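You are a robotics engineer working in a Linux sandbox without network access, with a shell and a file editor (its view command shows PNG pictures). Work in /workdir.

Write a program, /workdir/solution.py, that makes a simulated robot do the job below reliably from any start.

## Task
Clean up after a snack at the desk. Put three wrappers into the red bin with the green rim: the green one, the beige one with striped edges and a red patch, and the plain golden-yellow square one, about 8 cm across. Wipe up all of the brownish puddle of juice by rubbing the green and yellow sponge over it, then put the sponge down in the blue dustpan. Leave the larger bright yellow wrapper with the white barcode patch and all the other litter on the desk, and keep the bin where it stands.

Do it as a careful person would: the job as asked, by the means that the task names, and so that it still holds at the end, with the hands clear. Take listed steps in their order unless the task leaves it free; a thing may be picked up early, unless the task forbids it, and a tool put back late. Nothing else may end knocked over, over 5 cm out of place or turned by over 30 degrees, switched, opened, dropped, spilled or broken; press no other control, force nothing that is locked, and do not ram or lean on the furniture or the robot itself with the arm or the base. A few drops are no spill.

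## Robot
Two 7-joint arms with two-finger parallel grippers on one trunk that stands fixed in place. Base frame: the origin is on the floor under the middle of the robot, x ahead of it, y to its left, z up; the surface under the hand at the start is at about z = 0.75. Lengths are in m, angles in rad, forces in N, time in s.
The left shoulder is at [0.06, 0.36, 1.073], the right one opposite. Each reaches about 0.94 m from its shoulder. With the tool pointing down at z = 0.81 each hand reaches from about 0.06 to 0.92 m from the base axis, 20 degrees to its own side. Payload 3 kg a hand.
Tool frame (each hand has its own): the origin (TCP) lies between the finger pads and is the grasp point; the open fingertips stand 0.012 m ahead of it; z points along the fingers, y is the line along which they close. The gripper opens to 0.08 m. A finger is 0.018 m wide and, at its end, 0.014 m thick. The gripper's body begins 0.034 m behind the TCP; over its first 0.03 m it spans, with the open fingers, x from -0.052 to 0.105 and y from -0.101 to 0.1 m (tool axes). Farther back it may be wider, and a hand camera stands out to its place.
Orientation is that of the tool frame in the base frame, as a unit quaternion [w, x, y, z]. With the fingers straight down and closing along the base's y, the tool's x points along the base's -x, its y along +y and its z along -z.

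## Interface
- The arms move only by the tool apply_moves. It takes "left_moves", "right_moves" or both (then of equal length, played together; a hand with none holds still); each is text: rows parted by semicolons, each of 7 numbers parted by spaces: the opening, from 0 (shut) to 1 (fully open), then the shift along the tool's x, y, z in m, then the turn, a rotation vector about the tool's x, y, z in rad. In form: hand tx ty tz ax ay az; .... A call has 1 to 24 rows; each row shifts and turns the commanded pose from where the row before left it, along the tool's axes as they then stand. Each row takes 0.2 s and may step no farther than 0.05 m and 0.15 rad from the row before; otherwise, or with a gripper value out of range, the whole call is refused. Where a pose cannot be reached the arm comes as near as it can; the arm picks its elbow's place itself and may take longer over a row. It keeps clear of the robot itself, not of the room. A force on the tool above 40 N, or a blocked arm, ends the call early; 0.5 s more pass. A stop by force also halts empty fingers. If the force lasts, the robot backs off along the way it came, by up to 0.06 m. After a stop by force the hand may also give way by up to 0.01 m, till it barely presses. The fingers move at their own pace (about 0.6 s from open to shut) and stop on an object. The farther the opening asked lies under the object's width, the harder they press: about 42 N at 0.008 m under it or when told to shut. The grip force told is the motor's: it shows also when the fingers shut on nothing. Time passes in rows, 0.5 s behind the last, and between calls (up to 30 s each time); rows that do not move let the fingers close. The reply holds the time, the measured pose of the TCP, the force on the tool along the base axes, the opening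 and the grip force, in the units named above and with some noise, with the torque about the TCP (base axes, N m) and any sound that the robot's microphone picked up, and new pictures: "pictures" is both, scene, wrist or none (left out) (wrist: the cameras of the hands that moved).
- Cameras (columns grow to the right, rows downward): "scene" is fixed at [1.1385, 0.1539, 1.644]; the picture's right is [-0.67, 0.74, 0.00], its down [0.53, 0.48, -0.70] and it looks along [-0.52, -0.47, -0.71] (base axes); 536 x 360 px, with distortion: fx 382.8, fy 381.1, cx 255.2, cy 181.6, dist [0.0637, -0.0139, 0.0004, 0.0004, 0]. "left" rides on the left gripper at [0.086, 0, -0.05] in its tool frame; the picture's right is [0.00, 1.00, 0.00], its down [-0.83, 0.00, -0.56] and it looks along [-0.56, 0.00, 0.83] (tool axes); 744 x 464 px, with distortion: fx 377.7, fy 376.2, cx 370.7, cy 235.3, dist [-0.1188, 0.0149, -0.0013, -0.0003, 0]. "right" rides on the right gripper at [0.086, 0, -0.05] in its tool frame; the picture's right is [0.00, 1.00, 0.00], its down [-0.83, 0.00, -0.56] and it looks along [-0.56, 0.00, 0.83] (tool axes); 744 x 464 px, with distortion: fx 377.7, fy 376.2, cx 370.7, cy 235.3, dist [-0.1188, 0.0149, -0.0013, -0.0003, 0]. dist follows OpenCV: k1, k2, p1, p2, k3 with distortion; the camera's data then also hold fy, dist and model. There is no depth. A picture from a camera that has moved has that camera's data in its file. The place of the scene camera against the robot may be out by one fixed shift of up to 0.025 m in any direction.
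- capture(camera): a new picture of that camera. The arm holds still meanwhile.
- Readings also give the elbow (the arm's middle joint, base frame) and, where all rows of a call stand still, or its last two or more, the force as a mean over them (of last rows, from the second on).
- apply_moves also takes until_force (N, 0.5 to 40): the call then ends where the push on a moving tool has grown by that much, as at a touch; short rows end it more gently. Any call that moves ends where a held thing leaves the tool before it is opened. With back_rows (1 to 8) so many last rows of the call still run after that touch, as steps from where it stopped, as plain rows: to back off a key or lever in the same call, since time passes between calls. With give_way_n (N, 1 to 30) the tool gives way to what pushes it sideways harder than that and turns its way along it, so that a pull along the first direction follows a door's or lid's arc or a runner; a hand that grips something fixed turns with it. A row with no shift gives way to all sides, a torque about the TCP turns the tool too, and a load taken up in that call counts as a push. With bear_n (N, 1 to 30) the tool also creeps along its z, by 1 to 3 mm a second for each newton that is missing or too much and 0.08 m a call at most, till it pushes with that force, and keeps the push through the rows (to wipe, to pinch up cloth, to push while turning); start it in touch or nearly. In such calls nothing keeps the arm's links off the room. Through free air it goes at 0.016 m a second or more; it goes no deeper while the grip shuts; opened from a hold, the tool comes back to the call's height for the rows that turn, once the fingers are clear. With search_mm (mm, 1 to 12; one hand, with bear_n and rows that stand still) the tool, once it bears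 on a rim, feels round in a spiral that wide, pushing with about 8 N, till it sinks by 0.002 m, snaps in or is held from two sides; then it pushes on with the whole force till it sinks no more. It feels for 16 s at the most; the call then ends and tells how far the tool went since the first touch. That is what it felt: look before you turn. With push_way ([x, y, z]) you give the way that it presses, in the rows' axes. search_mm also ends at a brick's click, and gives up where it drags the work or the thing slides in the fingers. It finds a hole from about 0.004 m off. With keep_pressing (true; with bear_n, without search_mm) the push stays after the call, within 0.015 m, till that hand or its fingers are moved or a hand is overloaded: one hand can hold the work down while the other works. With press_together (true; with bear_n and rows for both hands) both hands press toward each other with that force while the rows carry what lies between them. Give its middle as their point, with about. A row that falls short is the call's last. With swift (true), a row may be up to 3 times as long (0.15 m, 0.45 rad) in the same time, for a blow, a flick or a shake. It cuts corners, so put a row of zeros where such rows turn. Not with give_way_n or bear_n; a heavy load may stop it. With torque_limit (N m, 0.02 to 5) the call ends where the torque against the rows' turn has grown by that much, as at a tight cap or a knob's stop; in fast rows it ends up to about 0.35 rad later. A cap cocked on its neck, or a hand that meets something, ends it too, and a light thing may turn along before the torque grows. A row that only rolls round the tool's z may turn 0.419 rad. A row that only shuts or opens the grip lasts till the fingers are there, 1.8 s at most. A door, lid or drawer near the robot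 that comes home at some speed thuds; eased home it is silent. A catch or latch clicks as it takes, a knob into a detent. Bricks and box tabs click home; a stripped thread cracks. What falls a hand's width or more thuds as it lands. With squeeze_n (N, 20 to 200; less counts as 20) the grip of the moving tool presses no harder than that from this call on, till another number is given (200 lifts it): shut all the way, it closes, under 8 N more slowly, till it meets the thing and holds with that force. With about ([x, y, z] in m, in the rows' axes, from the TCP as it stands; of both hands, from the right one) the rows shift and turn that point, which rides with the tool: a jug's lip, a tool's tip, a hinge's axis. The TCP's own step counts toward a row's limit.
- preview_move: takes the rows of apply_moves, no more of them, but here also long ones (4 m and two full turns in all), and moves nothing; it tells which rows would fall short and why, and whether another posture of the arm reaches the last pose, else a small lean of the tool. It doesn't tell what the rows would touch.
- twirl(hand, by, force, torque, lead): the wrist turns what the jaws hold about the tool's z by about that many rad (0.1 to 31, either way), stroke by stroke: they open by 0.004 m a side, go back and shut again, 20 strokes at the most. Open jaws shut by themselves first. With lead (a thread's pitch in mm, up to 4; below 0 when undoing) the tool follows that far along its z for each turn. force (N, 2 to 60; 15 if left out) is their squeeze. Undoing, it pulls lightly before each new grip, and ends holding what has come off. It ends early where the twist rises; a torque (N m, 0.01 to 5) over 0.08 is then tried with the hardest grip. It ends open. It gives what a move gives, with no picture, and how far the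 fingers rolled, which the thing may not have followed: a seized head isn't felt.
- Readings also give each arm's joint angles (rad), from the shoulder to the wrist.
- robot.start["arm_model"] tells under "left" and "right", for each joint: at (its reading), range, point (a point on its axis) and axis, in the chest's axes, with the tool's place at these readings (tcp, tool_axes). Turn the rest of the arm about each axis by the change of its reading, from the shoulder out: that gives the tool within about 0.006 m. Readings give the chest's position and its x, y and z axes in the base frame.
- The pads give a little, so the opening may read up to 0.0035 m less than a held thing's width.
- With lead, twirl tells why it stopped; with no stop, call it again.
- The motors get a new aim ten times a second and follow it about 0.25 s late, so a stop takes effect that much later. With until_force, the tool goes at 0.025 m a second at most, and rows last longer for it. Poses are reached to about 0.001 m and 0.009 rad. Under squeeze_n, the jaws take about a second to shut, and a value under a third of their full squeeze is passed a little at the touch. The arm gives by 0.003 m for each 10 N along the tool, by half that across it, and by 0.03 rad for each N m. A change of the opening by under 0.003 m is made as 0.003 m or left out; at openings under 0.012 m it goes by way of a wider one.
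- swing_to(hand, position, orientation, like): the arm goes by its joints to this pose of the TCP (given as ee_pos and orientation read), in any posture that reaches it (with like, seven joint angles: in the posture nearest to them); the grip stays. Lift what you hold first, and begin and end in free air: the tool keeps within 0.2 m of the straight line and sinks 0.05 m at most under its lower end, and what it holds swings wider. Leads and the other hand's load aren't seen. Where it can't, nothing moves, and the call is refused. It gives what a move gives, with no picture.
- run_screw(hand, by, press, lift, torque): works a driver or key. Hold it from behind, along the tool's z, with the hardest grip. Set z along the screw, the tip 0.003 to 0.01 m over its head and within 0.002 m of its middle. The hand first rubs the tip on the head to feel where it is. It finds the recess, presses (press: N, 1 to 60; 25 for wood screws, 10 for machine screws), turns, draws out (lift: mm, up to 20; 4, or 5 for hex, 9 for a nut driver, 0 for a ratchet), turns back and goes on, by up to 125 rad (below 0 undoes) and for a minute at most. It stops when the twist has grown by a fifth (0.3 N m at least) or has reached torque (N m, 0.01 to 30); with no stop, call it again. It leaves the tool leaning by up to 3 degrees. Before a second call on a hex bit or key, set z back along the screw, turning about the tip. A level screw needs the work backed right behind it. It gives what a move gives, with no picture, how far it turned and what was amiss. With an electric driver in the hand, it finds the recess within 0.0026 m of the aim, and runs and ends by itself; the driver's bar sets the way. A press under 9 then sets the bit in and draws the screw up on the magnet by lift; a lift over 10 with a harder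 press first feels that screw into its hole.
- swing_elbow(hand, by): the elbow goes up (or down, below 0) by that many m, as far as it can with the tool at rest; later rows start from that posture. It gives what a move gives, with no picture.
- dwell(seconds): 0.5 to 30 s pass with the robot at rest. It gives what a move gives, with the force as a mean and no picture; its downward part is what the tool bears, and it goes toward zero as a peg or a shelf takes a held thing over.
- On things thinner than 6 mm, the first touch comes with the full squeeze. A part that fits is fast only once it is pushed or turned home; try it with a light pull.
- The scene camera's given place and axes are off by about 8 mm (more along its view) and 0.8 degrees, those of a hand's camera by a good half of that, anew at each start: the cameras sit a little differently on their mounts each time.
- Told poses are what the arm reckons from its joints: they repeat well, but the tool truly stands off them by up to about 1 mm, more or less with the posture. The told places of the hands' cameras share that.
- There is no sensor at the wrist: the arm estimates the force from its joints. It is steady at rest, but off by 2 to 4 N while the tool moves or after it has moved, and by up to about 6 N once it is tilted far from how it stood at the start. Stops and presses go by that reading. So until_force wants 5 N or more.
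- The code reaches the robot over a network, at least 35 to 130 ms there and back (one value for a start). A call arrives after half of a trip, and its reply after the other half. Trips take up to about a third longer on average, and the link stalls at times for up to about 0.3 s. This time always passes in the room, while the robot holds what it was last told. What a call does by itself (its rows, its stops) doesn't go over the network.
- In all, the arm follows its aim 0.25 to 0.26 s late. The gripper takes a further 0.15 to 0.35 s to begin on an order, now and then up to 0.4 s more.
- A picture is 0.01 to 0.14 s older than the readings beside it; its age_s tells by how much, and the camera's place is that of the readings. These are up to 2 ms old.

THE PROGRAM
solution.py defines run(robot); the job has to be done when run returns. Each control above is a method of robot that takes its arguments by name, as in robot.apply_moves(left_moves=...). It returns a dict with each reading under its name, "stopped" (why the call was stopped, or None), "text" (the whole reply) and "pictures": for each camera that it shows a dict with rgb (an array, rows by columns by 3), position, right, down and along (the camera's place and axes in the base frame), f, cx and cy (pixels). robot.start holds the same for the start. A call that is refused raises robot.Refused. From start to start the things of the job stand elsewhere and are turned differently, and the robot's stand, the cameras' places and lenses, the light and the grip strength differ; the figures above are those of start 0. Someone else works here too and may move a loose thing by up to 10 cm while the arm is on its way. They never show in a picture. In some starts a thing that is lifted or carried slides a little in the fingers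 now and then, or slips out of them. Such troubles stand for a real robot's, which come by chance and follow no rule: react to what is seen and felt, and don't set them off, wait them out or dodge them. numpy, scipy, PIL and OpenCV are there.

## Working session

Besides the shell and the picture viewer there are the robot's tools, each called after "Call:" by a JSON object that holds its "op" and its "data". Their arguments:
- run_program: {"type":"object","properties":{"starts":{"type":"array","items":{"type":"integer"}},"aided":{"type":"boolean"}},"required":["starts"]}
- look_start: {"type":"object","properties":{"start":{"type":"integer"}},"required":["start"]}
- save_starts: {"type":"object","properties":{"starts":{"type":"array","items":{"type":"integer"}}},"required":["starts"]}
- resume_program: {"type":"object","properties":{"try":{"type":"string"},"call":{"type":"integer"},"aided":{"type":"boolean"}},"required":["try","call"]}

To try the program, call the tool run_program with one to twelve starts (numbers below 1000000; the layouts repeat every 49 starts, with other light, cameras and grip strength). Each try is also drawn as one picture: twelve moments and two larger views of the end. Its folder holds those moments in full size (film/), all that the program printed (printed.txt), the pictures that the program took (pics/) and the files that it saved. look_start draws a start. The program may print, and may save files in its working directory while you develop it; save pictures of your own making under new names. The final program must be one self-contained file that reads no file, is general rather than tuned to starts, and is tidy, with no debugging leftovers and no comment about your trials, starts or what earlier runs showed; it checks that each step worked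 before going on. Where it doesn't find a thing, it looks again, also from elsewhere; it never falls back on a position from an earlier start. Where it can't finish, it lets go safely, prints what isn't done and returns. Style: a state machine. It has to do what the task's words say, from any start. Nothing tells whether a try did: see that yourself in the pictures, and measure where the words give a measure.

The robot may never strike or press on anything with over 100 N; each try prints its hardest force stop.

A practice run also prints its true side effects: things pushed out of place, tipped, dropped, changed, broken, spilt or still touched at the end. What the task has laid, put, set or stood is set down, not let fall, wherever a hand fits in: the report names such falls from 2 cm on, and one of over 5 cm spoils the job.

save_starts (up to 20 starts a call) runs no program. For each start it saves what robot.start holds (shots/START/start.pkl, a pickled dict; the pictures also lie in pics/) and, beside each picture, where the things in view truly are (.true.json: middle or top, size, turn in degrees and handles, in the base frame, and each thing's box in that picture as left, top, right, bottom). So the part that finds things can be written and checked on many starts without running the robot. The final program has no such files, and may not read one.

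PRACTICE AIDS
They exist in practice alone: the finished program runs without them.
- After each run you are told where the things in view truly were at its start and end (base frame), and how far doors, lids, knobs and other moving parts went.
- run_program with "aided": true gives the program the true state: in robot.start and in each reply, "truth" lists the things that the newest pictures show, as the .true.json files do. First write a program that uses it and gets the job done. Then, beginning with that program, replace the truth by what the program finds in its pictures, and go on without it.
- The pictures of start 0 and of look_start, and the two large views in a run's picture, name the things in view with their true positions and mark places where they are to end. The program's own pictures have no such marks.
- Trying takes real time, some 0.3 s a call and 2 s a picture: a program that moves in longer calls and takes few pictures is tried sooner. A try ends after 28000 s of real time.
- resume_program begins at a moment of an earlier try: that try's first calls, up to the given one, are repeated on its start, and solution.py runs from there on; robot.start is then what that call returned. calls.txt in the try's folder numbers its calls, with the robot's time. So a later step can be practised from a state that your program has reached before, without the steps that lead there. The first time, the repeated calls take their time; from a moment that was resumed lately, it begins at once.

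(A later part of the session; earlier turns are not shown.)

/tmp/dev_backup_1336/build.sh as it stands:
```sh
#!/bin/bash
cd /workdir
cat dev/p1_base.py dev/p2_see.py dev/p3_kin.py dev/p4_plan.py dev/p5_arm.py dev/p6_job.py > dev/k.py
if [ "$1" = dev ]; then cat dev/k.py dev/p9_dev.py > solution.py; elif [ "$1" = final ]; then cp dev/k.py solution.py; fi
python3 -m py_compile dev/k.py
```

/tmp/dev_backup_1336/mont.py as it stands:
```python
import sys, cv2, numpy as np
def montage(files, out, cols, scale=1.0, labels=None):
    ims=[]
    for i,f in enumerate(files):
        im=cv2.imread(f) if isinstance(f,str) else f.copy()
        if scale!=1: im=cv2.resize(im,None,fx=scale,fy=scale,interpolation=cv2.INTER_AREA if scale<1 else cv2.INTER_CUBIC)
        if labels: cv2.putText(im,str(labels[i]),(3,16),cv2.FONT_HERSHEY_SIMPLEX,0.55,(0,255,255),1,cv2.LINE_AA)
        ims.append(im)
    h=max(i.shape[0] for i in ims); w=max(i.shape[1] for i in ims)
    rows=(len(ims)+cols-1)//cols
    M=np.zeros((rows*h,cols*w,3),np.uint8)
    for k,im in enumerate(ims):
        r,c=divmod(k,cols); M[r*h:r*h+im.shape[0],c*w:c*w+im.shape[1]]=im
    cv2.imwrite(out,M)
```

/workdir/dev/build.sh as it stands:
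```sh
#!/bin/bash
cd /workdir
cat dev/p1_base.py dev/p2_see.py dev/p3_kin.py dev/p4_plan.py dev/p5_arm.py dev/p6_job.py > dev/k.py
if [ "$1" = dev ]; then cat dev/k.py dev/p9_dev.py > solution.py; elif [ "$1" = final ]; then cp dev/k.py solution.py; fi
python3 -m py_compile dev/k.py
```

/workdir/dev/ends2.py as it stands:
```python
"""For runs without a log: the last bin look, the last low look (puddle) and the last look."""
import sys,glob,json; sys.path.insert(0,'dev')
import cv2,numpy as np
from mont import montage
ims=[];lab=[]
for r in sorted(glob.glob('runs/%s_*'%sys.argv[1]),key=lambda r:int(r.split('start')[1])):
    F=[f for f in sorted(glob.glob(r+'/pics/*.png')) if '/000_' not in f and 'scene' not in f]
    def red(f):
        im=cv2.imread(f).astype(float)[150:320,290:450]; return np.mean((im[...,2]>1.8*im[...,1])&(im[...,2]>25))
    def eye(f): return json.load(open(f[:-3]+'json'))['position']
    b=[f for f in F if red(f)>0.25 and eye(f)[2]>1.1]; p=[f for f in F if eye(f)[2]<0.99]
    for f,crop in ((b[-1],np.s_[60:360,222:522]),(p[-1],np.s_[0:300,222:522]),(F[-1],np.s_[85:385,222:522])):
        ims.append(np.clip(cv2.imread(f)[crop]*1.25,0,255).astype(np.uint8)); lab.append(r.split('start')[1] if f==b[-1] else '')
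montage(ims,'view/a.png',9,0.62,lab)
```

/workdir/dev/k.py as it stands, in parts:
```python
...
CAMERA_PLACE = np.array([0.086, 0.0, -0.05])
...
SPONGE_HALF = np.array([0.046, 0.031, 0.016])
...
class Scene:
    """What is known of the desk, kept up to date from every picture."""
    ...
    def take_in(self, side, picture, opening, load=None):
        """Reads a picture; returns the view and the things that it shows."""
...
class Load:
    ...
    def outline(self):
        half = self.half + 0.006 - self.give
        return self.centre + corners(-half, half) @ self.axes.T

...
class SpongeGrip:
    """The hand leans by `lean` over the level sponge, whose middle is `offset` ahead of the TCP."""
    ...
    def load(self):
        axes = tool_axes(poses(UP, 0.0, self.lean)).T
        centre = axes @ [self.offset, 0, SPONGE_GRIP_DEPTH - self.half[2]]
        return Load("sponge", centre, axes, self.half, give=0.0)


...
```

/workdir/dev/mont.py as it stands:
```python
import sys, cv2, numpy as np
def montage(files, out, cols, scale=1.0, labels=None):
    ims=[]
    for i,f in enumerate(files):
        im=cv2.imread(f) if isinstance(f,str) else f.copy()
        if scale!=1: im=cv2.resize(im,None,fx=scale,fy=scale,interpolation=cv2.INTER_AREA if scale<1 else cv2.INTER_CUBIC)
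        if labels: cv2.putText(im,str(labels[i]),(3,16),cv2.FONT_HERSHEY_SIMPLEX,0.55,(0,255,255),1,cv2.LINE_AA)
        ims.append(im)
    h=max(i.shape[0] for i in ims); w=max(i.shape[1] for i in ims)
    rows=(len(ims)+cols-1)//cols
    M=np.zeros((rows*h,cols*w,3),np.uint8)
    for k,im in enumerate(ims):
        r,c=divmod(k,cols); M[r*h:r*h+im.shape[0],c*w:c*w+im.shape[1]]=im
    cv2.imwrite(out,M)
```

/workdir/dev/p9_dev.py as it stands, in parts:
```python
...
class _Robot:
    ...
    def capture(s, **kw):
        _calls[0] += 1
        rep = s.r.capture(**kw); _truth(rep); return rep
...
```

View /workdir/view/a.png

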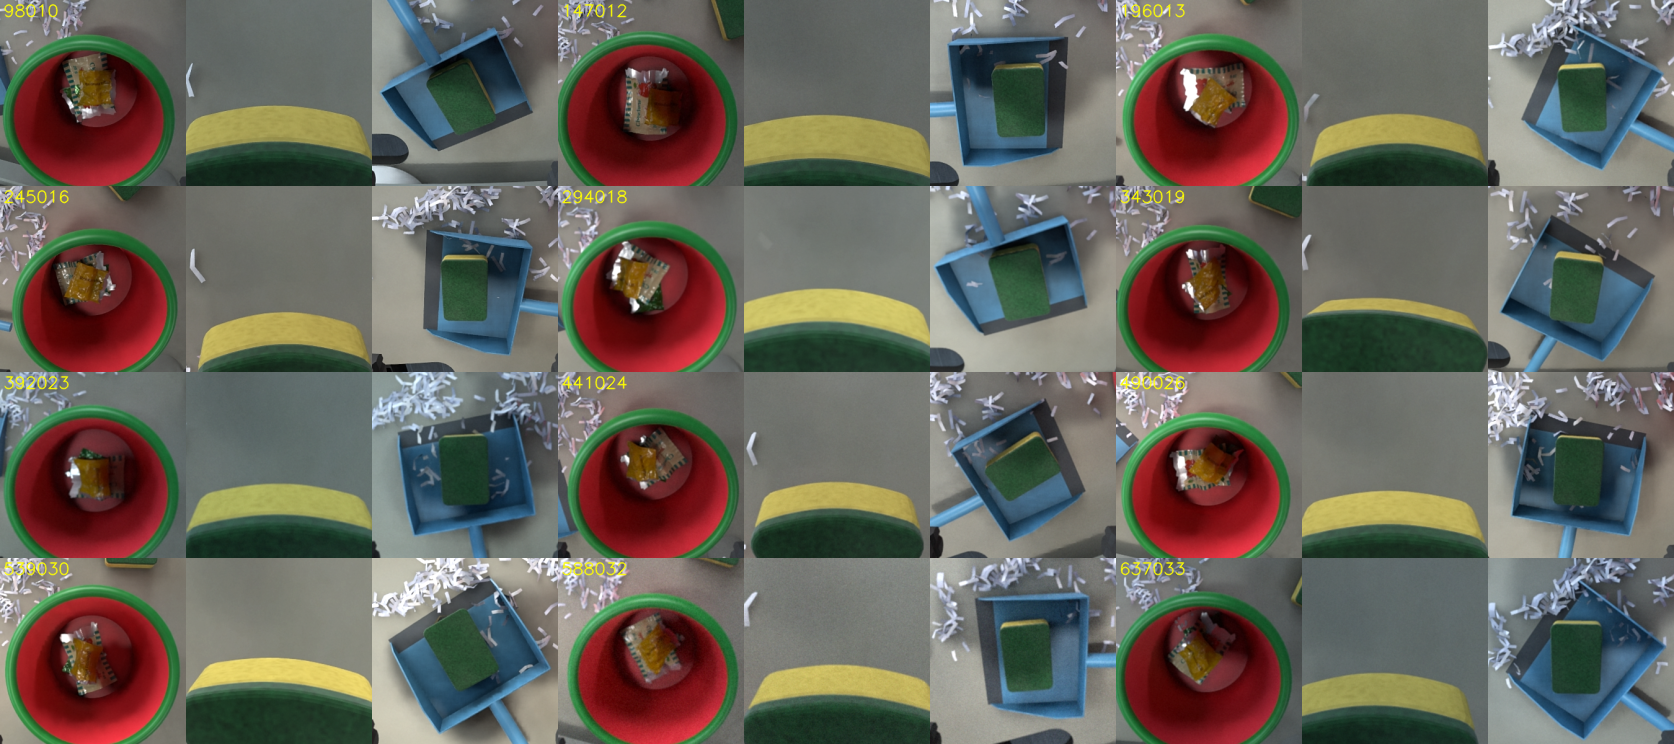

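View /workdir/runs/039_start196013/film.png

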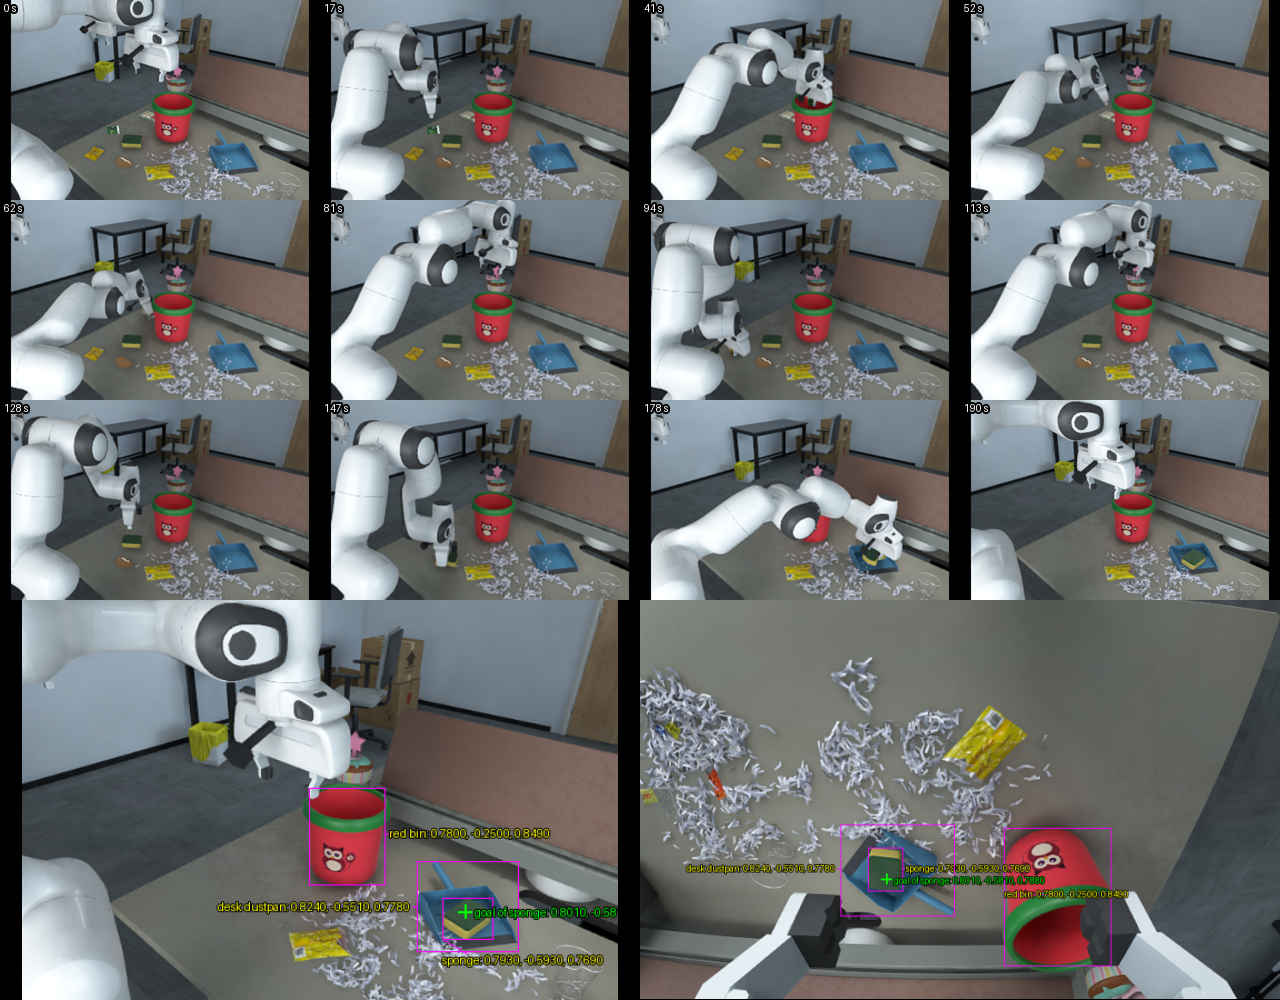

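Call:
{"op": "run_program", "data": {"starts": [686034,735035,784037,833038,882041,931043,980044,49046,73501,122506,171509,220521]}}

```text
start 686034: the program ran to its end; ended at 192 s after 84 calls; force stops 0; side effects: none; picture: runs/040_start686034/film.png
truly, at the start (base frame, m): toffee wrapper middle [0.282, -0.093, 0.757], turned -54.0 degrees; red bin middle [0.698, -0.262, 0.849], turned -119.0 degrees; pea snack wrapper middle [0.434, -0.02, 0.755], turned 19.0 degrees; cake wrapper middle [0.674, -0.005, 0.754], turned 33.0 degrees; sponge middle [0.414, -0.121, 0.766]; desk dustpan middle [0.708, -0.567, 0.778], turned -178.0 degrees; green bin ring middle [0.698, -0.262, 0.938], turned -119.0 degrees
truly, at the end (base frame, m): red bin middle [0.698, -0.262, 0.849], turned -119.0 degrees; pea snack wrapper middle [0.696, -0.279, 0.757]; cake wrapper middle [0.694, -0.268, 0.761]; sponge middle [0.757, -0.569, 0.769], turned 175.0 degrees; desk dustpan middle [0.708, -0.567, 0.778], turned -178.0 degrees; green bin ring middle [0.698, -0.262, 0.938], turned -119.0 degrees

start 735035: the program ran to its end; ended at 189 s after 84 calls; force stops 0; side effects: none; picture: runs/040_start735035/film.png
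truly, at the start (base frame, m): toffee wrapper middle [0.468, -0.034, 0.757], turned -129.0 degrees; red bin middle [0.73, -0.25, 0.849], turned -90.0 degrees; pea snack wrapper middle [0.569, -0.032, 0.755], turned -90.0 degrees; cake wrapper middle [0.765, -0.004, 0.754], turned -55.0 degrees; sponge middle [0.516, -0.168, 0.766]; desk dustpan middle [0.766, -0.573, 0.778], turned 31.0 degrees; green bin ring middle [0.73, -0.25, 0.938], turned -90.0 degrees
truly, at the end (base frame, m): toffee wrapper middle [0.717, -0.262, 0.774]; red bin middle [0.73, -0.25, 0.849], turned -90.0 degrees; pea snack wrapper middle [0.757, -0.25, 0.759]; cake wrapper middle [0.735, -0.247, 0.763]; sponge middle [0.718, -0.601, 0.769], turned -155.0 degrees; desk dustpan middle [0.766, -0.573, 0.778], turned 31.0 degrees

start 784037: the program ran to its end; ended at 189 s after 85 calls; force stops 0; side effects: none; picture: runs/040_start784037/film.png
truly, at the start (base frame, m): toffee wrapper middle [0.367, -0.072, 0.757], turned -91.0 degrees; red bin middle [0.78, -0.342, 0.849], turned -89.0 degrees; pea snack wrapper middle [0.646, -0.022, 0.755], turned 149.0 degrees; cake wrapper middle [0.807, -0.028, 0.754], turned 48.0 degrees; sponge middle [0.608, -0.15, 0.766]; desk dustpan middle [0.809, -0.591, 0.778], turned 90.0 degrees; green bin ring middle [0.78, -0.342, 0.938], turned -89.0 degrees
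truly, at the end (base frame, m): toffee wrapper middle [0.77, -0.346, 0.776]; red bin middle [0.775, -0.327, 0.849], turned -95.0 degrees; pea snack wrapper middle [0.777, -0.328, 0.757]; cake wrapper middle [0.77, -0.325, 0.762]; sponge middle [0.803, -0.641, 0.769], turned 138.0 degrees; desk dustpan middle [0.809, -0.591, 0.778], turned 90.0 degrees

start 833038: the program ran to its end; ended at 192 s after 88 calls; force stops 0; side effects: none; picture: runs/040_start833038/film.png
truly, at the start (base frame, m): toffee wrapper middle [0.27, -0.029, 0.757], turned -6.0 degrees; red bin middle [0.656, -0.269, 0.849], turned -175.0 degrees; pea snack wrapper middle [0.507, -0.005, 0.755], turned 70.0 degrees; cake wrapper middle [0.664, 0.005, 0.754], turned -137.0 degrees; sponge middle [0.45, -0.133, 0.766]; desk dustpan middle [0.703, -0.56, 0.778], turned 176.0 degrees; green bin ring middle [0.656, -0.269, 0.938], turned -175.0 degrees; wafer wrapper middle [0.42, -0.393, 0.756], turned -39.0 degrees
truly, at the end (base frame, m): red bin middle [0.656, -0.269, 0.849], turned -175.0 degrees; pea snack wrapper middle [0.633, -0.276, 0.758]; cake wrapper middle [0.653, -0.273, 0.762]; sponge middle [0.754, -0.565, 0.769], turned -9.0 degrees; desk dustpan middle [0.703, -0.56, 0.778], turned 176.0 degrees; green bin ring middle [0.656, -0.269, 0.938], turned -175.0 degrees

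start 882041: the program ran to its end; ended at 188 s after 85 calls; force stops 1, the hardest at 40 N; side effects: none; picture: runs/040_start882041/film.png
truly, at the start (base frame, m): toffee wrapper middle [0.379, -0.074, 0.757], turned 133.0 degrees; red bin middle [0.78, -0.25, 0.849], turned -90.0 degrees; pea snack wrapper middle [0.527, -0.005, 0.755], turned 160.0 degrees; cake wrapper middle [0.839, -0.017, 0.754], turned -114.0 degrees; sponge middle [0.569, -0.153, 0.766]; desk dustpan middle [0.789, -0.631, 0.778], turned 173.0 degrees
truly, at the end (base frame, m): toffee wrapper middle [0.773, -0.248, 0.773]; red bin middle [0.78, -0.25, 0.849], turned -90.0 degrees; pea snack wrapper middle [0.747, -0.25, 0.758]; cake wrapper middle [0.786, -0.256, 0.761]; sponge middle [0.834, -0.634, 0.769], turned 167.0 degrees; desk dustpan middle [0.789, -0.631, 0.778], turned 173.0 degrees

start 931043: the program ran to its end; ended at 186 s after 85 calls; force stops 1, the hardest at 40 N; side effects: none; picture: runs/040_start931043/film.png
truly, at the start (base frame, m): toffee wrapper middle [0.245, -0.103, 0.757], turned 112.0 degrees; red bin middle [0.722, -0.253, 0.849], turned -174.0 degrees; pea snack wrapper middle [0.5, 0.004, 0.755], turned -159.0 degrees; cake wrapper middle [0.701, 0.018, 0.754], turned -20.0 degrees; sponge middle [0.5, -0.144, 0.766]; desk dustpan middle [0.765, -0.535, 0.778], turned 0.0 degrees; green bin ring middle [0.722, -0.253, 0.938], turned -174.0 degrees
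truly, at the end (base frame, m): red bin middle [0.722, -0.253, 0.849], turned -174.0 degrees; pea snack wrapper middle [0.702, -0.225, 0.759]; cake wrapper middle [0.719, -0.26, 0.764]; sponge middle [0.71, -0.531, 0.769], turned -10.0 degrees; desk dustpan middle [0.765, -0.535, 0.778], turned 0.0 degrees

start 980044: the program ran to its end; ended at 194 s after 84 calls; force stops 0; side effects: none; picture: runs/040_start980044/film.png
truly, at the start (base frame, m): toffee wrapper middle [0.406, -0.075, 0.757], turned -45.0 degrees; red bin middle [0.73, -0.25, 0.849], turned -90.0 degrees; pea snack wrapper middle [0.605, -0.013, 0.755], turned 15.0 degrees; cake wrapper middle [0.745, 0.013, 0.754], turned -13.0 degrees; sponge middle [0.533, -0.162, 0.766]; desk dustpan middle [0.762, -0.564, 0.778], turned -39.0 degrees
truly, at the end (base frame, m): toffee wrapper middle [0.735, -0.253, 0.771]; red bin middle [0.73, -0.25, 0.849], turned -90.0 degrees; pea snack wrapper middle [0.732, -0.279, 0.758]; cake wrapper middle [0.735, -0.244, 0.762]; sponge middle [0.713, -0.533, 0.769], turned 159.0 degrees; desk dustpan middle [0.762, -0.564, 0.778], turned -39.0 degrees

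start 49046: the program ran to its end; ended at 199 s after 89 calls; force stops 0; side effects: none; picture: runs/040_start49046/film.png
truly, at the start (base frame, m): toffee wrapper middle [0.345, -0.091, 0.757], turned 102.0 degrees; red bin middle [0.777, -0.244, 0.849], turned 97.0 degrees; pea snack wrapper middle [0.515, -0.063, 0.755], turned -147.0 degrees; cake wrapper middle [0.69, 0.004, 0.754], turned -9.0 degrees; sponge middle [0.571, -0.218, 0.766]; desk dustpan middle [0.812, -0.578, 0.778], turned -165.0 degrees
truly, at the end (base frame, m): red bin middle [0.777, -0.244, 0.849], turned 97.0 degrees; pea snack wrapper middle [0.778, -0.253, 0.758]; cake wrapper middle [0.774, -0.247, 0.766]; sponge middle [0.859, -0.567, 0.769], turned 178.0 degrees; desk dustpan middle [0.812, -0.578, 0.778], turned -165.0 degrees

start 73501: the program ran to its end; ended at 207 s after 91 calls; force stops 0; side effects: none; picture: runs/040_start73501/film.png
truly, at the start (base frame, m): toffee wrapper middle [0.271, -0.08, 0.757], turned 16.0 degrees; red bin middle [0.68, -0.25, 0.849], turned -90.0 degrees; pea snack wrapper middle [0.482, -0.065, 0.755], turned 86.0 degrees; cake wrapper middle [0.659, 0.016, 0.754], turned 88.0 degrees; sponge middle [0.509, -0.197, 0.766]; desk dustpan middle [0.84, -0.544, 0.778], turned -114.0 degrees; green bin ring middle [0.68, -0.25, 0.938], turned -90.0 degrees; pink star cap middle [0.928, -0.084, 0.994], turned -90.0 degrees; wafer wrapper middle [0.42, -0.393, 0.756], turned -39.0 degrees; cupcake lid middle [0.927, -0.084, 0.87], turned -90.0 degrees
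truly, at the end (base frame, m): toffee wrapper middle [0.68, -0.239, 0.779]; red bin middle [0.68, -0.25, 0.849], turned -90.0 degrees; pea snack wrapper middle [0.649, -0.255, 0.758]; cake wrapper middle [0.682, -0.244, 0.764]; sponge middle [0.849, -0.495, 0.769], turned -146.0 degrees; desk dustpan middle [0.84, -0.544, 0.778], turned -114.0 degrees; green bin ring middle [0.68, -0.25, 0.938], turned -90.0 degrees

start 122506: the program ran to its end; ended at 208 s after 86 calls; force stops 0; side effects: none; picture: runs/040_start122506/film.png
truly, at the start (base frame, m): toffee wrapper middle [0.632, 0.319, 0.757], turned -129.0 degrees; red bin middle [0.93, 0.05, 0.849], turned -90.0 degrees; pea snack wrapper middle [0.757, 0.3, 0.755], turned 36.0 degrees; cake wrapper middle [0.916, 0.251, 0.754], turned -158.0 degrees; sponge middle [0.724, 0.124, 0.766]; desk dustpan middle [0.956, -0.268, 0.778], turned -89.0 degrees
truly, at the end (base frame, m): toffee wrapper middle [0.93, 0.061, 0.77]; red bin middle [0.93, 0.05, 0.849], turned -90.0 degrees; pea snack wrapper middle [0.936, 0.03, 0.758]; cake wrapper middle [0.931, 0.043, 0.764]; sponge middle [0.93, -0.215, 0.769], turned 1.0 degrees; desk dustpan middle [0.956, -0.268, 0.778], turned -89.0 degrees

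start 171509: the program ran to its end; ended at 321 s after 137 calls; force stops 0; side effects: none; picture: runs/040_start171509/film.png
truly, at the start (base frame, m): toffee wrapper middle [0.348, -0.041, 0.757], turned 160.0 degrees; red bin middle [0.78, -0.25, 0.849], turned -90.0 degrees; pea snack wrapper middle [0.461, 0.022, 0.755], turned 69.0 degrees; cake wrapper middle [0.82, -0.023, 0.754], turned 101.0 degrees; sponge middle [0.61, -0.203, 0.766]; desk dustpan middle [0.858, -0.535, 0.778], turned 75.0 degrees
truly, at the end (base frame, m): toffee wrapper middle [0.779, -0.258, 0.771]; red bin middle [0.78, -0.25, 0.849], turned -90.0 degrees; pea snack wrapper middle [0.778, -0.231, 0.758]; cake wrapper middle [0.773, -0.241, 0.763]; sponge middle [0.838, -0.586, 0.769], turned -178.0 degrees; desk dustpan middle [0.858, -0.535, 0.778], turned 75.0 degrees
CHECK_PUDDLE: the puddle's place cannot be seen
CHECK_PUDDLE: the puddle's place cannot be seen

start 220521: the program ran to its end; ended at 194 s after 84 calls; force stops 0; side effects: none; picture: runs/040_start220521/film.png
truly, at the start (base frame, m): toffee wrapper middle [0.43, 0.026, 0.757], turned 64.0 degrees; red bin middle [0.83, -0.262, 0.849], turned 86.0 degrees; pea snack wrapper middle [0.596, -0.05, 0.755], turned -132.0 degrees; cake wrapper middle [0.881, -0.072, 0.754], turned 180.0 degrees; sponge middle [0.598, -0.208, 0.766]; desk dustpan middle [0.851, -0.56, 0.778], turned 25.0 degrees
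truly, at the end (base frame, m): toffee wrapper middle [0.829, -0.24, 0.77]; red bin middle [0.83, -0.262, 0.849], turned 86.0 degrees; pea snack wrapper middle [0.848, -0.259, 0.759]; cake wrapper middle [0.825, -0.257, 0.764]; sponge middle [0.802, -0.58, 0.769], turned 18.0 degrees; desk dustpan middle [0.851, -0.56, 0.778], turned 25.0 degrees
```

```bash
cd /workdir; cp solution.py dev/final_040.py; python3 dev/ends2.py 040; cp view/a.png view/c.png; python3 - <<'EOF'
import sys,glob,json; sys.path.insert(0,'dev')
import cv2; from mont import montage
F=sorted(f for f in glob.glob('runs/040_start171509/pics/*right.png'))
print([f.split('/')[-1][:3] for f in F])
G=F[13:29]
montage([cv2.imread(f) for f in G],'view/a.png',4,0.55,[f.split('/')[-1][:3] for f in G])
EOF
```

```text
['000', '004', '006', '009', '018', '026', '030', '042', '050', '053', '055', '065', '073', '075', '078', '081', '100', '102', '105', '118', '120', '123', '134', '136', '138', '141', '157', '161', '168']
```

View /workdir/view/a.png

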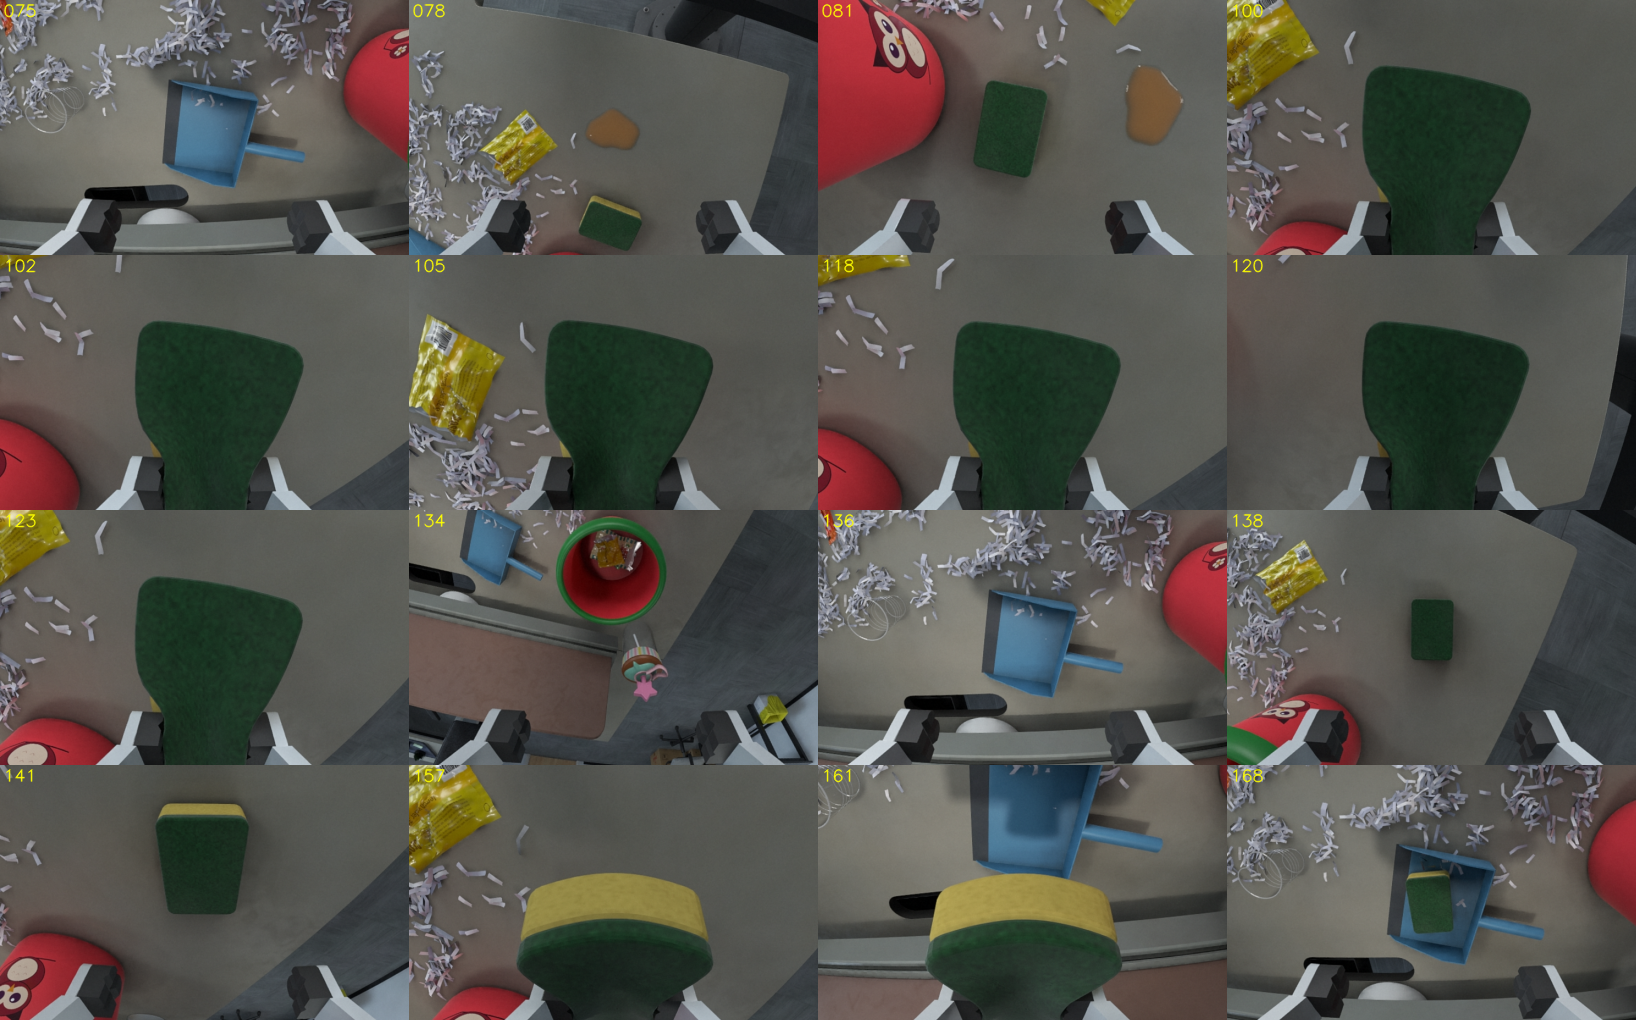

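View /workdir/runs/040_start784037/film.png

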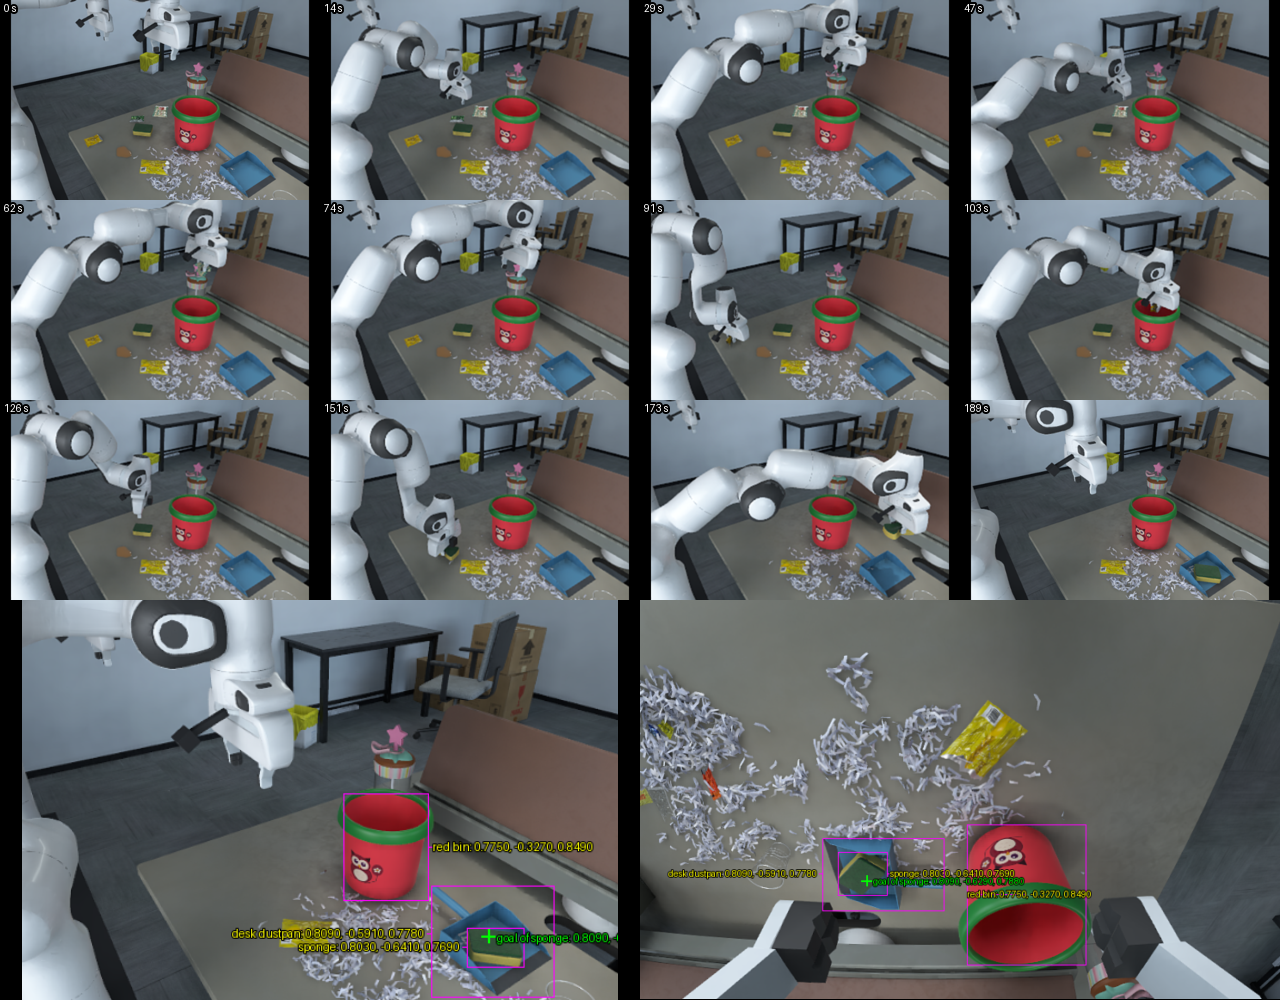

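```bash
cd /workdir; python3 - <<'EOF'
import sys,glob; sys.path.insert(0,'dev')
from evalsee import *
sc=Scene(); r='runs/040_start784037'
for f in sorted(glob.glob(r+'/pics/*right.png')):
    v,seen=sc.take_in('right',load(f),0.08 if '000' in f else 0.078)
    print(f[-13:-10],np.round(v.eye,2),{k:np.round(t.centre[:2],3).tolist() for k,t in seen.items() if k in('bin','dustpan')})
for lean in (-0.48,-0.32,-0.16,0,0.16,0.32,0.48):
    o=[]
    for off in (-0.026,-0.013,0,0.013,0.026):
        s=SpongeGrip(SPONGE_HALF,lean,off).load().outline()-CAMERA_PLACE; o.append(np.arctan2(-s[:,0],s[:,2]).min())
    print(lean,np.round(o,2))
EOF
dev/build.sh dev
```

```text
000 [ 0.46 -0.41  1.31] {'bin': [0.777, -0.344], 'dustpan': [0.809, -0.647]}
004 [ 0.6  -0.3   1.33] {'bin': [0.779, -0.345], 'dustpan': [0.811, -0.648]}
006 [ 0.66 -0.35  1.2 ] {'bin': [0.778, -0.343], 'dustpan': [0.81, -0.644]}
009 [ 0.57 -0.04  0.92] {}
018 [ 0.72 -0.35  1.18] {'bin': [0.778, -0.345], 'dustpan': [0.811, -0.646]}
026 [ 0.67 -0.35  1.2 ] {'bin': [0.777, -0.343], 'dustpan': [0.81, -0.644]}
030 [ 0.7  -0.03  0.91] {}
039 [ 0.71 -0.35  1.18] {'bin': [0.778, -0.344], 'dustpan': [0.809, -0.646]}
047 [ 0.66 -0.35  1.21] {'bin': [0.777, -0.344], 'dustpan': [0.81, -0.644]}
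049 [ 0.46 -0.12  1.24] {}
052 [ 0.29 -0.11  0.92] {}
061 [ 0.71 -0.35  1.18] {'bin': [0.779, -0.344], 'dustpan': [0.809, -0.646]}
068 [ 0.67 -0.36  1.2 ] {'bin': [0.773, -0.329], 'dustpan': [0.811, -0.644]}
071 [ 0.66 -0.61  1.11] {'dustpan': [0.806, -0.642]}
073 [ 0.42 -0.23  1.11] {}
076 [ 0.54 -0.1   0.93] {}
095 [ 0.45 -0.23  0.94] {}
099 [ 0.72 -0.62  1.04] {'dustpan': [0.806, -0.644]}
107 [ 0.68 -0.58  1.07] {'dustpan': [0.805, -0.64]}
-0.48 [0.15 0.32 0.49 0.6  0.71]
-0.32 [0.13 0.33 0.45 0.57 0.68]
-0.16 [0.14 0.28 0.42 0.54 0.65]
0 [0.1  0.25 0.39 0.52 0.63]
0.16 [0.06 0.23 0.38 0.51 0.62]
0.32 [0.03 0.23 0.39 0.52 0.62]
0.48 [0.05 0.27 0.43 0.55 0.63]
```

Call:
{"op": "run_program", "data": {"starts": [784037,4937,4986], "aided": true}}

```text
start 784037: the program ran to its end; ended at 191 s after 84 calls; force stops 0; side effects: none; picture: runs/041_start784037/film.png
truly, at the start (base frame, m): toffee wrapper middle [0.367, -0.072, 0.757], turned -91.0 degrees; red bin middle [0.78, -0.342, 0.849], turned -89.0 degrees; pea snack wrapper middle [0.646, -0.022, 0.755], turned 149.0 degrees; cake wrapper middle [0.807, -0.028, 0.754], turned 48.0 degrees; sponge middle [0.608, -0.15, 0.766]; desk dustpan middle [0.809, -0.591, 0.778], turned 90.0 degrees; green bin ring middle [0.78, -0.342, 0.938], turned -89.0 degrees
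truly, at the end (base frame, m): toffee wrapper middle [0.79, -0.342, 0.773]; red bin middle [0.78, -0.342, 0.849], turned -89.0 degrees; pea snack wrapper middle [0.792, -0.326, 0.758]; cake wrapper middle [0.781, -0.346, 0.763]; sponge middle [0.8, -0.644, 0.769]; desk dustpan middle [0.809, -0.591, 0.778], turned 90.0 degrees
t=191 calls=84 cpu=31

start 4937: the program ran to its end; ended at 192 s after 84 calls; force stops 0; side effects: none; picture: runs/041_start4937/film.png
truly, at the start (base frame, m): toffee wrapper middle [0.367, -0.072, 0.757], turned -91.0 degrees; red bin middle [0.78, -0.342, 0.849], turned -89.0 degrees; pea snack wrapper middle [0.646, -0.023, 0.755], turned 149.0 degrees; cake wrapper middle [0.807, -0.028, 0.754], turned 48.0 degrees; sponge middle [0.608, -0.15, 0.766]; desk dustpan middle [0.809, -0.591, 0.778], turned 90.0 degrees; green bin ring middle [0.78, -0.342, 0.938], turned -89.0 degrees; wafer wrapper middle [0.52, -0.393, 0.756], turned -39.0 degrees
truly, at the end (base frame, m): toffee wrapper middle [0.788, -0.341, 0.772]; red bin middle [0.78, -0.342, 0.849], turned -89.0 degrees; pea snack wrapper middle [0.776, -0.338, 0.758]; cake wrapper middle [0.785, -0.338, 0.761]; sponge middle [0.8, -0.648, 0.769], turned 158.0 degrees; desk dustpan middle [0.809, -0.591, 0.778], turned 90.0 degrees
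t=192 calls=84 cpu=32

start 4986: the program ran to its end; ended at 193 s after 86 calls; force stops 1, the hardest at 40 N; side effects: none; picture: runs/041_start4986/film.png
truly, at the start (base frame, m): toffee wrapper middle [0.367, -0.072, 0.757], turned -91.0 degrees; red bin middle [0.78, -0.342, 0.849], turned -89.0 degrees; pea snack wrapper middle [0.646, -0.023, 0.755], turned 149.0 degrees; cake wrapper middle [0.807, -0.028, 0.754], turned 48.0 degrees; sponge middle [0.608, -0.15, 0.766]; desk dustpan middle [0.809, -0.591, 0.778], turned 90.0 degrees
truly, at the end (base frame, m): toffee wrapper middle [0.757, -0.378, 0.775]; red bin middle [0.78, -0.342, 0.849], turned -89.0 degrees; pea snack wrapper middle [0.793, -0.345, 0.758]; cake wrapper middle [0.778, -0.351, 0.762]; sponge middle [0.806, -0.649, 0.769], turned 171.0 degrees; desk dustpan middle [0.809, -0.591, 0.778], turned 90.0 degrees
t=193 calls=86 cpu=32
```

```bash
cd /workdir; sed -n 42,56p runs/040_start784037/calls.txt; grep -A14 "^DISCARD_WRAPPER golden" runs/041_start784037/log.txt | cut -c1-170; cat > solution.py <<'EOF'
import numpy as np
def run(robot):
    s = robot.start
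    print({k: np.round(s[k], 3).tolist() for k in s if k.startswith('right_')}, s.get('stopped'))
    r = robot.capture(camera='scene')
    t = r['truth']; t = t['things'] if isinstance(t, dict) else t
    print([(x['name'], x['centre'], x.get('yaw')) for x in t if 'bin' in x['name'] or 'toffee' in x['name']])
    robot.capture(camera='right')
EOF
```

```text
42 86.2 s apply_moves
43 90.6 s apply_moves
44 91.6 s apply_moves
45 94.4 s apply_moves
46 97.0 s apply_moves
47 97.1 s capture
48 99.2 s apply_moves
49 103.4 s apply_moves
50 105.0 s apply_moves
51 106.5 s apply_moves
52 108.5 s apply_moves
53 108.6 s capture
54 113.0 s apply_moves
55 113.1 s capture
56 117.5 s apply_moves
DISCARD_WRAPPER golden wrapper t93
  plan_look r cost 0.2 [0.796 -0.336 1.131 0.177 -0.006 -0.023] {'ahead': -0.01, 'aside': -0.022, 'further': 0.996} 0.3s
   #44 t95.8 r n8 [0.530 -0.205 0.960 0.448 -0.009 -0.004] F [-1 -1 0] w0.0016 g18 clr 95/99/99 q [0.1 0.0 0.2 2.4 -0.0 0.8 -0.1]  
   #45 t98.4 r n10 [0.796 -0.336 1.131 0.176 -0.010 -0.023] F [2 -1 2] w0.0016 g18 clr 99/99/99 q [0.0 0.7 0.1 0.9 -0.1 1.6 -0.1]  
  LOOK #46 right eye [0.72 -0.35 1.18] | rail1.001, bin[0.778 -0.344] e3 part, tumbler[1.033 -0.076] e9 part, dustpan[0.809 -0.644] e3 part
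  plan_drop r cost 0.2 [0.780 -0.341 0.938 0.119 -0.061 -0.004] {'ahead': -0.061, 'aside': 0.004, 'x': 0.001, 'y': 0.003, 'z': -0.042} 0.4s
   #47 t100.8 r n4 [0.779 -0.342 1.017 0.124 -0.060 -0.004] F [2 -1 0] w0.0016 g18 clr 92/99/99 q [-0.0 0.6 0.1 1.3 -0.0 1.3 -0.1]  
   #48 t105.0 r n18 [0.780 -0.341 0.938 0.116 -0.060 -0.003] F [1 -1 -0] w0.0016 g18 clr 18/99/99 q [-0.0 0.7 0.1 1.4 -0.0 1.1 -0.1] {'until_force': 12} 
      TRUTH toffee wrapper [0.784 -0.344 0.940] -> [0.790 -0.342 0.773]
   #49 t106.6 r n2 [0.780 -0.341 0.938 0.114 -0.062 -0.008] F [2 -1 -0] w0.0796 g0 clr 18/99/99 q [-0.0 0.7 0.1 1.4 -0.0 1.1 -0.1]  
   #50 t108.2 r n5 [0.780 -0.341 0.997 0.114 -0.060 -0.007] F [1 -1 0] w0.0796 g0 clr 52/99/99 q [-0.0 0.7 0.1 1.3 -0.0 1.3 -0.1]  
CHECK_BIN golden wrapper t108
  plan_look r cost 0.2 [0.728 -0.337 1.144 0.117 -0.263 -0.077] {'ahead': -0.27, 'aside': -0.046, 'further': 1.014} 0.3s
   #51 t110.3 r n5 [0.729 -0.338 1.144 0.117 -0.263 -0.080] F [-0 -1 1] w0.0796 g0 clr 99/99/99 q [0.0 0.6 0.0 0.9 -0.1 1.9 -0.1]  
  LOOK #52 right eye [0.66 -0.35 1.21] | rail1.001, bin[0.777 -0.343] e4, dustpan[0.810 -0.644] e4, sponge[0.606 -0.156] e6
```

View /workdir/runs/040_start784037/film/07_103s.png

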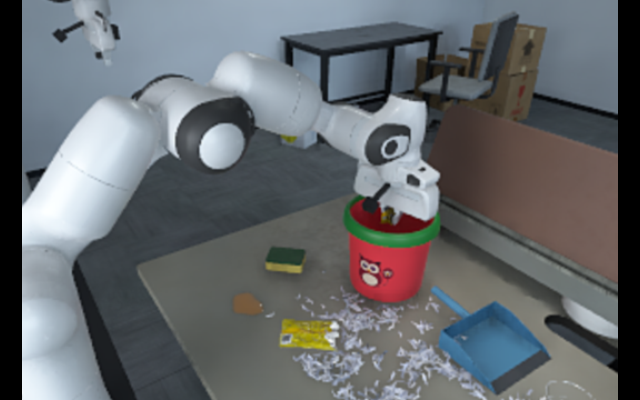

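Call:
{"op": "resume_program", "data": {"try": "040_start784037", "call": 49, "aided": true}}

```text
start 784037: the program ran to its end; ended at 104 s after 2 calls; force stops 0; side effects: wrapper toffee is still touched; sponge was laid on the spill, not wiped over it; picture: runs/042_start784037/film.png
truly, at the start (base frame, m): toffee wrapper middle [0.367, -0.072, 0.757], turned -91.0 degrees; red bin middle [0.78, -0.342, 0.849], turned -89.0 degrees; pea snack wrapper middle [0.646, -0.022, 0.755], turned 149.0 degrees; cake wrapper middle [0.807, -0.028, 0.754], turned 48.0 degrees; sponge middle [0.608, -0.15, 0.766]; desk dustpan middle [0.809, -0.591, 0.778], turned 90.0 degrees; green bin ring middle [0.78, -0.342, 0.938], turned -89.0 degrees
truly, at the end (base frame, m): toffee wrapper middle [0.777, -0.346, 0.943]; red bin middle [0.78, -0.342, 0.849], turned -89.0 degrees; pea snack wrapper middle [0.789, -0.344, 0.758]; cake wrapper middle [0.784, -0.342, 0.764]; sponge middle [0.608, -0.15, 0.766], turned 137.0 degrees; desk dustpan middle [0.809, -0.591, 0.778], turned 90.0 degrees; green bin ring middle [0.78, -0.342, 0.938], turned -89.0 degrees; wafer wrapper middle [0.52, -0.393, 0.756], turned -39.0 degrees; cupcake lid middle [1.027, -0.084, 0.87], turned -90.0 degrees; pink star cap middle [1.028, -0.084, 0.994], turned -90.0 degrees; cupcake bottle middle [1.028, -0.084, 0.835], turned -90.0 degrees
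{'right_ee_pos': [0.776, -0.345, 0.938], 'right_orientation': [-0.025, -0.124, 0.992, 0.002], 'right_ft_force': [1.1, -2.2, 0.4], 'right_wrist_torque': [0.36, 0.02, 0.18], 'right_gripper_width': 0.002, 'right_grasp_force': 17.9, 'right_joint angles': [-0.049, 0.686, 0.091, 1.4, -0.065, 1.108, -0.192], 'right_elbow': [0.324, -0.365, 1.265]} None
[('toffee wrapper', [0.777, -0.346, 0.942], None), ('red bin', [0.78, -0.342, 0.849], -89.0), ('green bin ring', [0.78, -0.342, 0.938], -89.0)]
```

Call:
{"op": "resume_program", "data": {"try": "040_start784037", "call": 50, "aided": true}}

```text
start 784037: the program ran to its end; ended at 105 s after 2 calls; force stops 0; side effects: sponge was laid on the spill, not wiped over it; picture: runs/043_start784037/film.png
truly, at the start (base frame, m): toffee wrapper middle [0.367, -0.072, 0.757], turned -91.0 degrees; red bin middle [0.78, -0.342, 0.849], turned -89.0 degrees; pea snack wrapper middle [0.646, -0.022, 0.755], turned 149.0 degrees; cake wrapper middle [0.807, -0.028, 0.754], turned 48.0 degrees; sponge middle [0.608, -0.15, 0.766]; desk dustpan middle [0.809, -0.591, 0.778], turned 90.0 degrees; green bin ring middle [0.78, -0.342, 0.938], turned -89.0 degrees
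truly, at the end (base frame, m): toffee wrapper middle [0.778, -0.358, 0.777]; red bin middle [0.78, -0.342, 0.849], turned -89.0 degrees; pea snack wrapper middle [0.78, -0.338, 0.757]; cake wrapper middle [0.773, -0.336, 0.762]; sponge middle [0.608, -0.15, 0.766], turned 137.0 degrees; desk dustpan middle [0.809, -0.591, 0.778], turned 90.0 degrees; green bin ring middle [0.78, -0.342, 0.938], turned -89.0 degrees; wafer wrapper middle [0.52, -0.393, 0.756], turned -39.0 degrees; cupcake bottle middle [1.028, -0.084, 0.835], turned -90.0 degrees
{'right_ee_pos': [0.776, -0.345, 0.938], 'right_orientation': [-0.025, -0.124, 0.992, 0.002], 'right_ft_force': [1.3, -2.1, 0.3], 'right_mean force': [1.29, -2.17, 0.36], 'right_wrist_torque': [0.33, 0.04, 0.18], 'right_gripper_width': 0.08, 'right_grasp_force': 0.1, 'right_joint angles': [-0.049, 0.686, 0.091, 1.4, -0.065, 1.108, -0.192], 'right_elbow': [0.324, -0.365, 1.265]} None
[('toffee wrapper', [0.779, -0.358, 0.778], None), ('red bin', [0.78, -0.342, 0.849], -89.0), ('green bin ring', [0.78, -0.342, 0.938], -89.0)]
```

Call:
{"op": "resume_program", "data": {"try": "040_start784037", "call": 51, "aided": true}}

```text
start 784037: the program ran to its end; ended at 107 s after 2 calls; force stops 0; side effects: sponge was laid on the spill, not wiped over it; picture: runs/044_start784037/film.png
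truly, at the start (base frame, m): toffee wrapper middle [0.367, -0.072, 0.757], turned -91.0 degrees; red bin middle [0.78, -0.342, 0.849], turned -89.0 degrees; pea snack wrapper middle [0.646, -0.022, 0.755], turned 149.0 degrees; cake wrapper middle [0.807, -0.028, 0.754], turned 48.0 degrees; sponge middle [0.608, -0.15, 0.766]; desk dustpan middle [0.809, -0.591, 0.778], turned 90.0 degrees; green bin ring middle [0.78, -0.342, 0.938], turned -89.0 degrees
truly, at the end (base frame, m): toffee wrapper middle [0.77, -0.346, 0.776]; red bin middle [0.775, -0.327, 0.849], turned -95.0 degrees; pea snack wrapper middle [0.777, -0.328, 0.757]; cake wrapper middle [0.77, -0.325, 0.762]; sponge middle [0.608, -0.15, 0.766], turned 137.0 degrees; desk dustpan middle [0.809, -0.591, 0.778], turned 90.0 degrees; green bin ring middle [0.775, -0.327, 0.938], turned -95.0 degrees; wafer wrapper middle [0.52, -0.393, 0.756], turned -39.0 degrees; cupcake lid middle [1.027, -0.084, 0.87], turned -90.0 degrees; cupcake bottle middle [1.028, -0.084, 0.835], turned -90.0 degrees
{'right_ee_pos': [0.776, -0.346, 0.998], 'right_orientation': [-0.025, -0.123, 0.992, 0.003], 'right_ft_force': [1.1, 0.1, -0.5], 'right_wrist_torque': [0.1, 0.13, -0.08], 'right_gripper_width': 0.08, 'right_grasp_force': 0.1, 'right_joint angles': [-0.049, 0.628, 0.094, 1.337, -0.058, 1.229, -0.197], 'right_elbow': [0.312, -0.364, 1.28]} None
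[('toffee wrapper', [0.77, -0.346, 0.776], None), ('red bin', [0.775, -0.327, 0.849], -95.0), ('green bin ring', [0.775, -0.327, 0.938], -95.0)]
```

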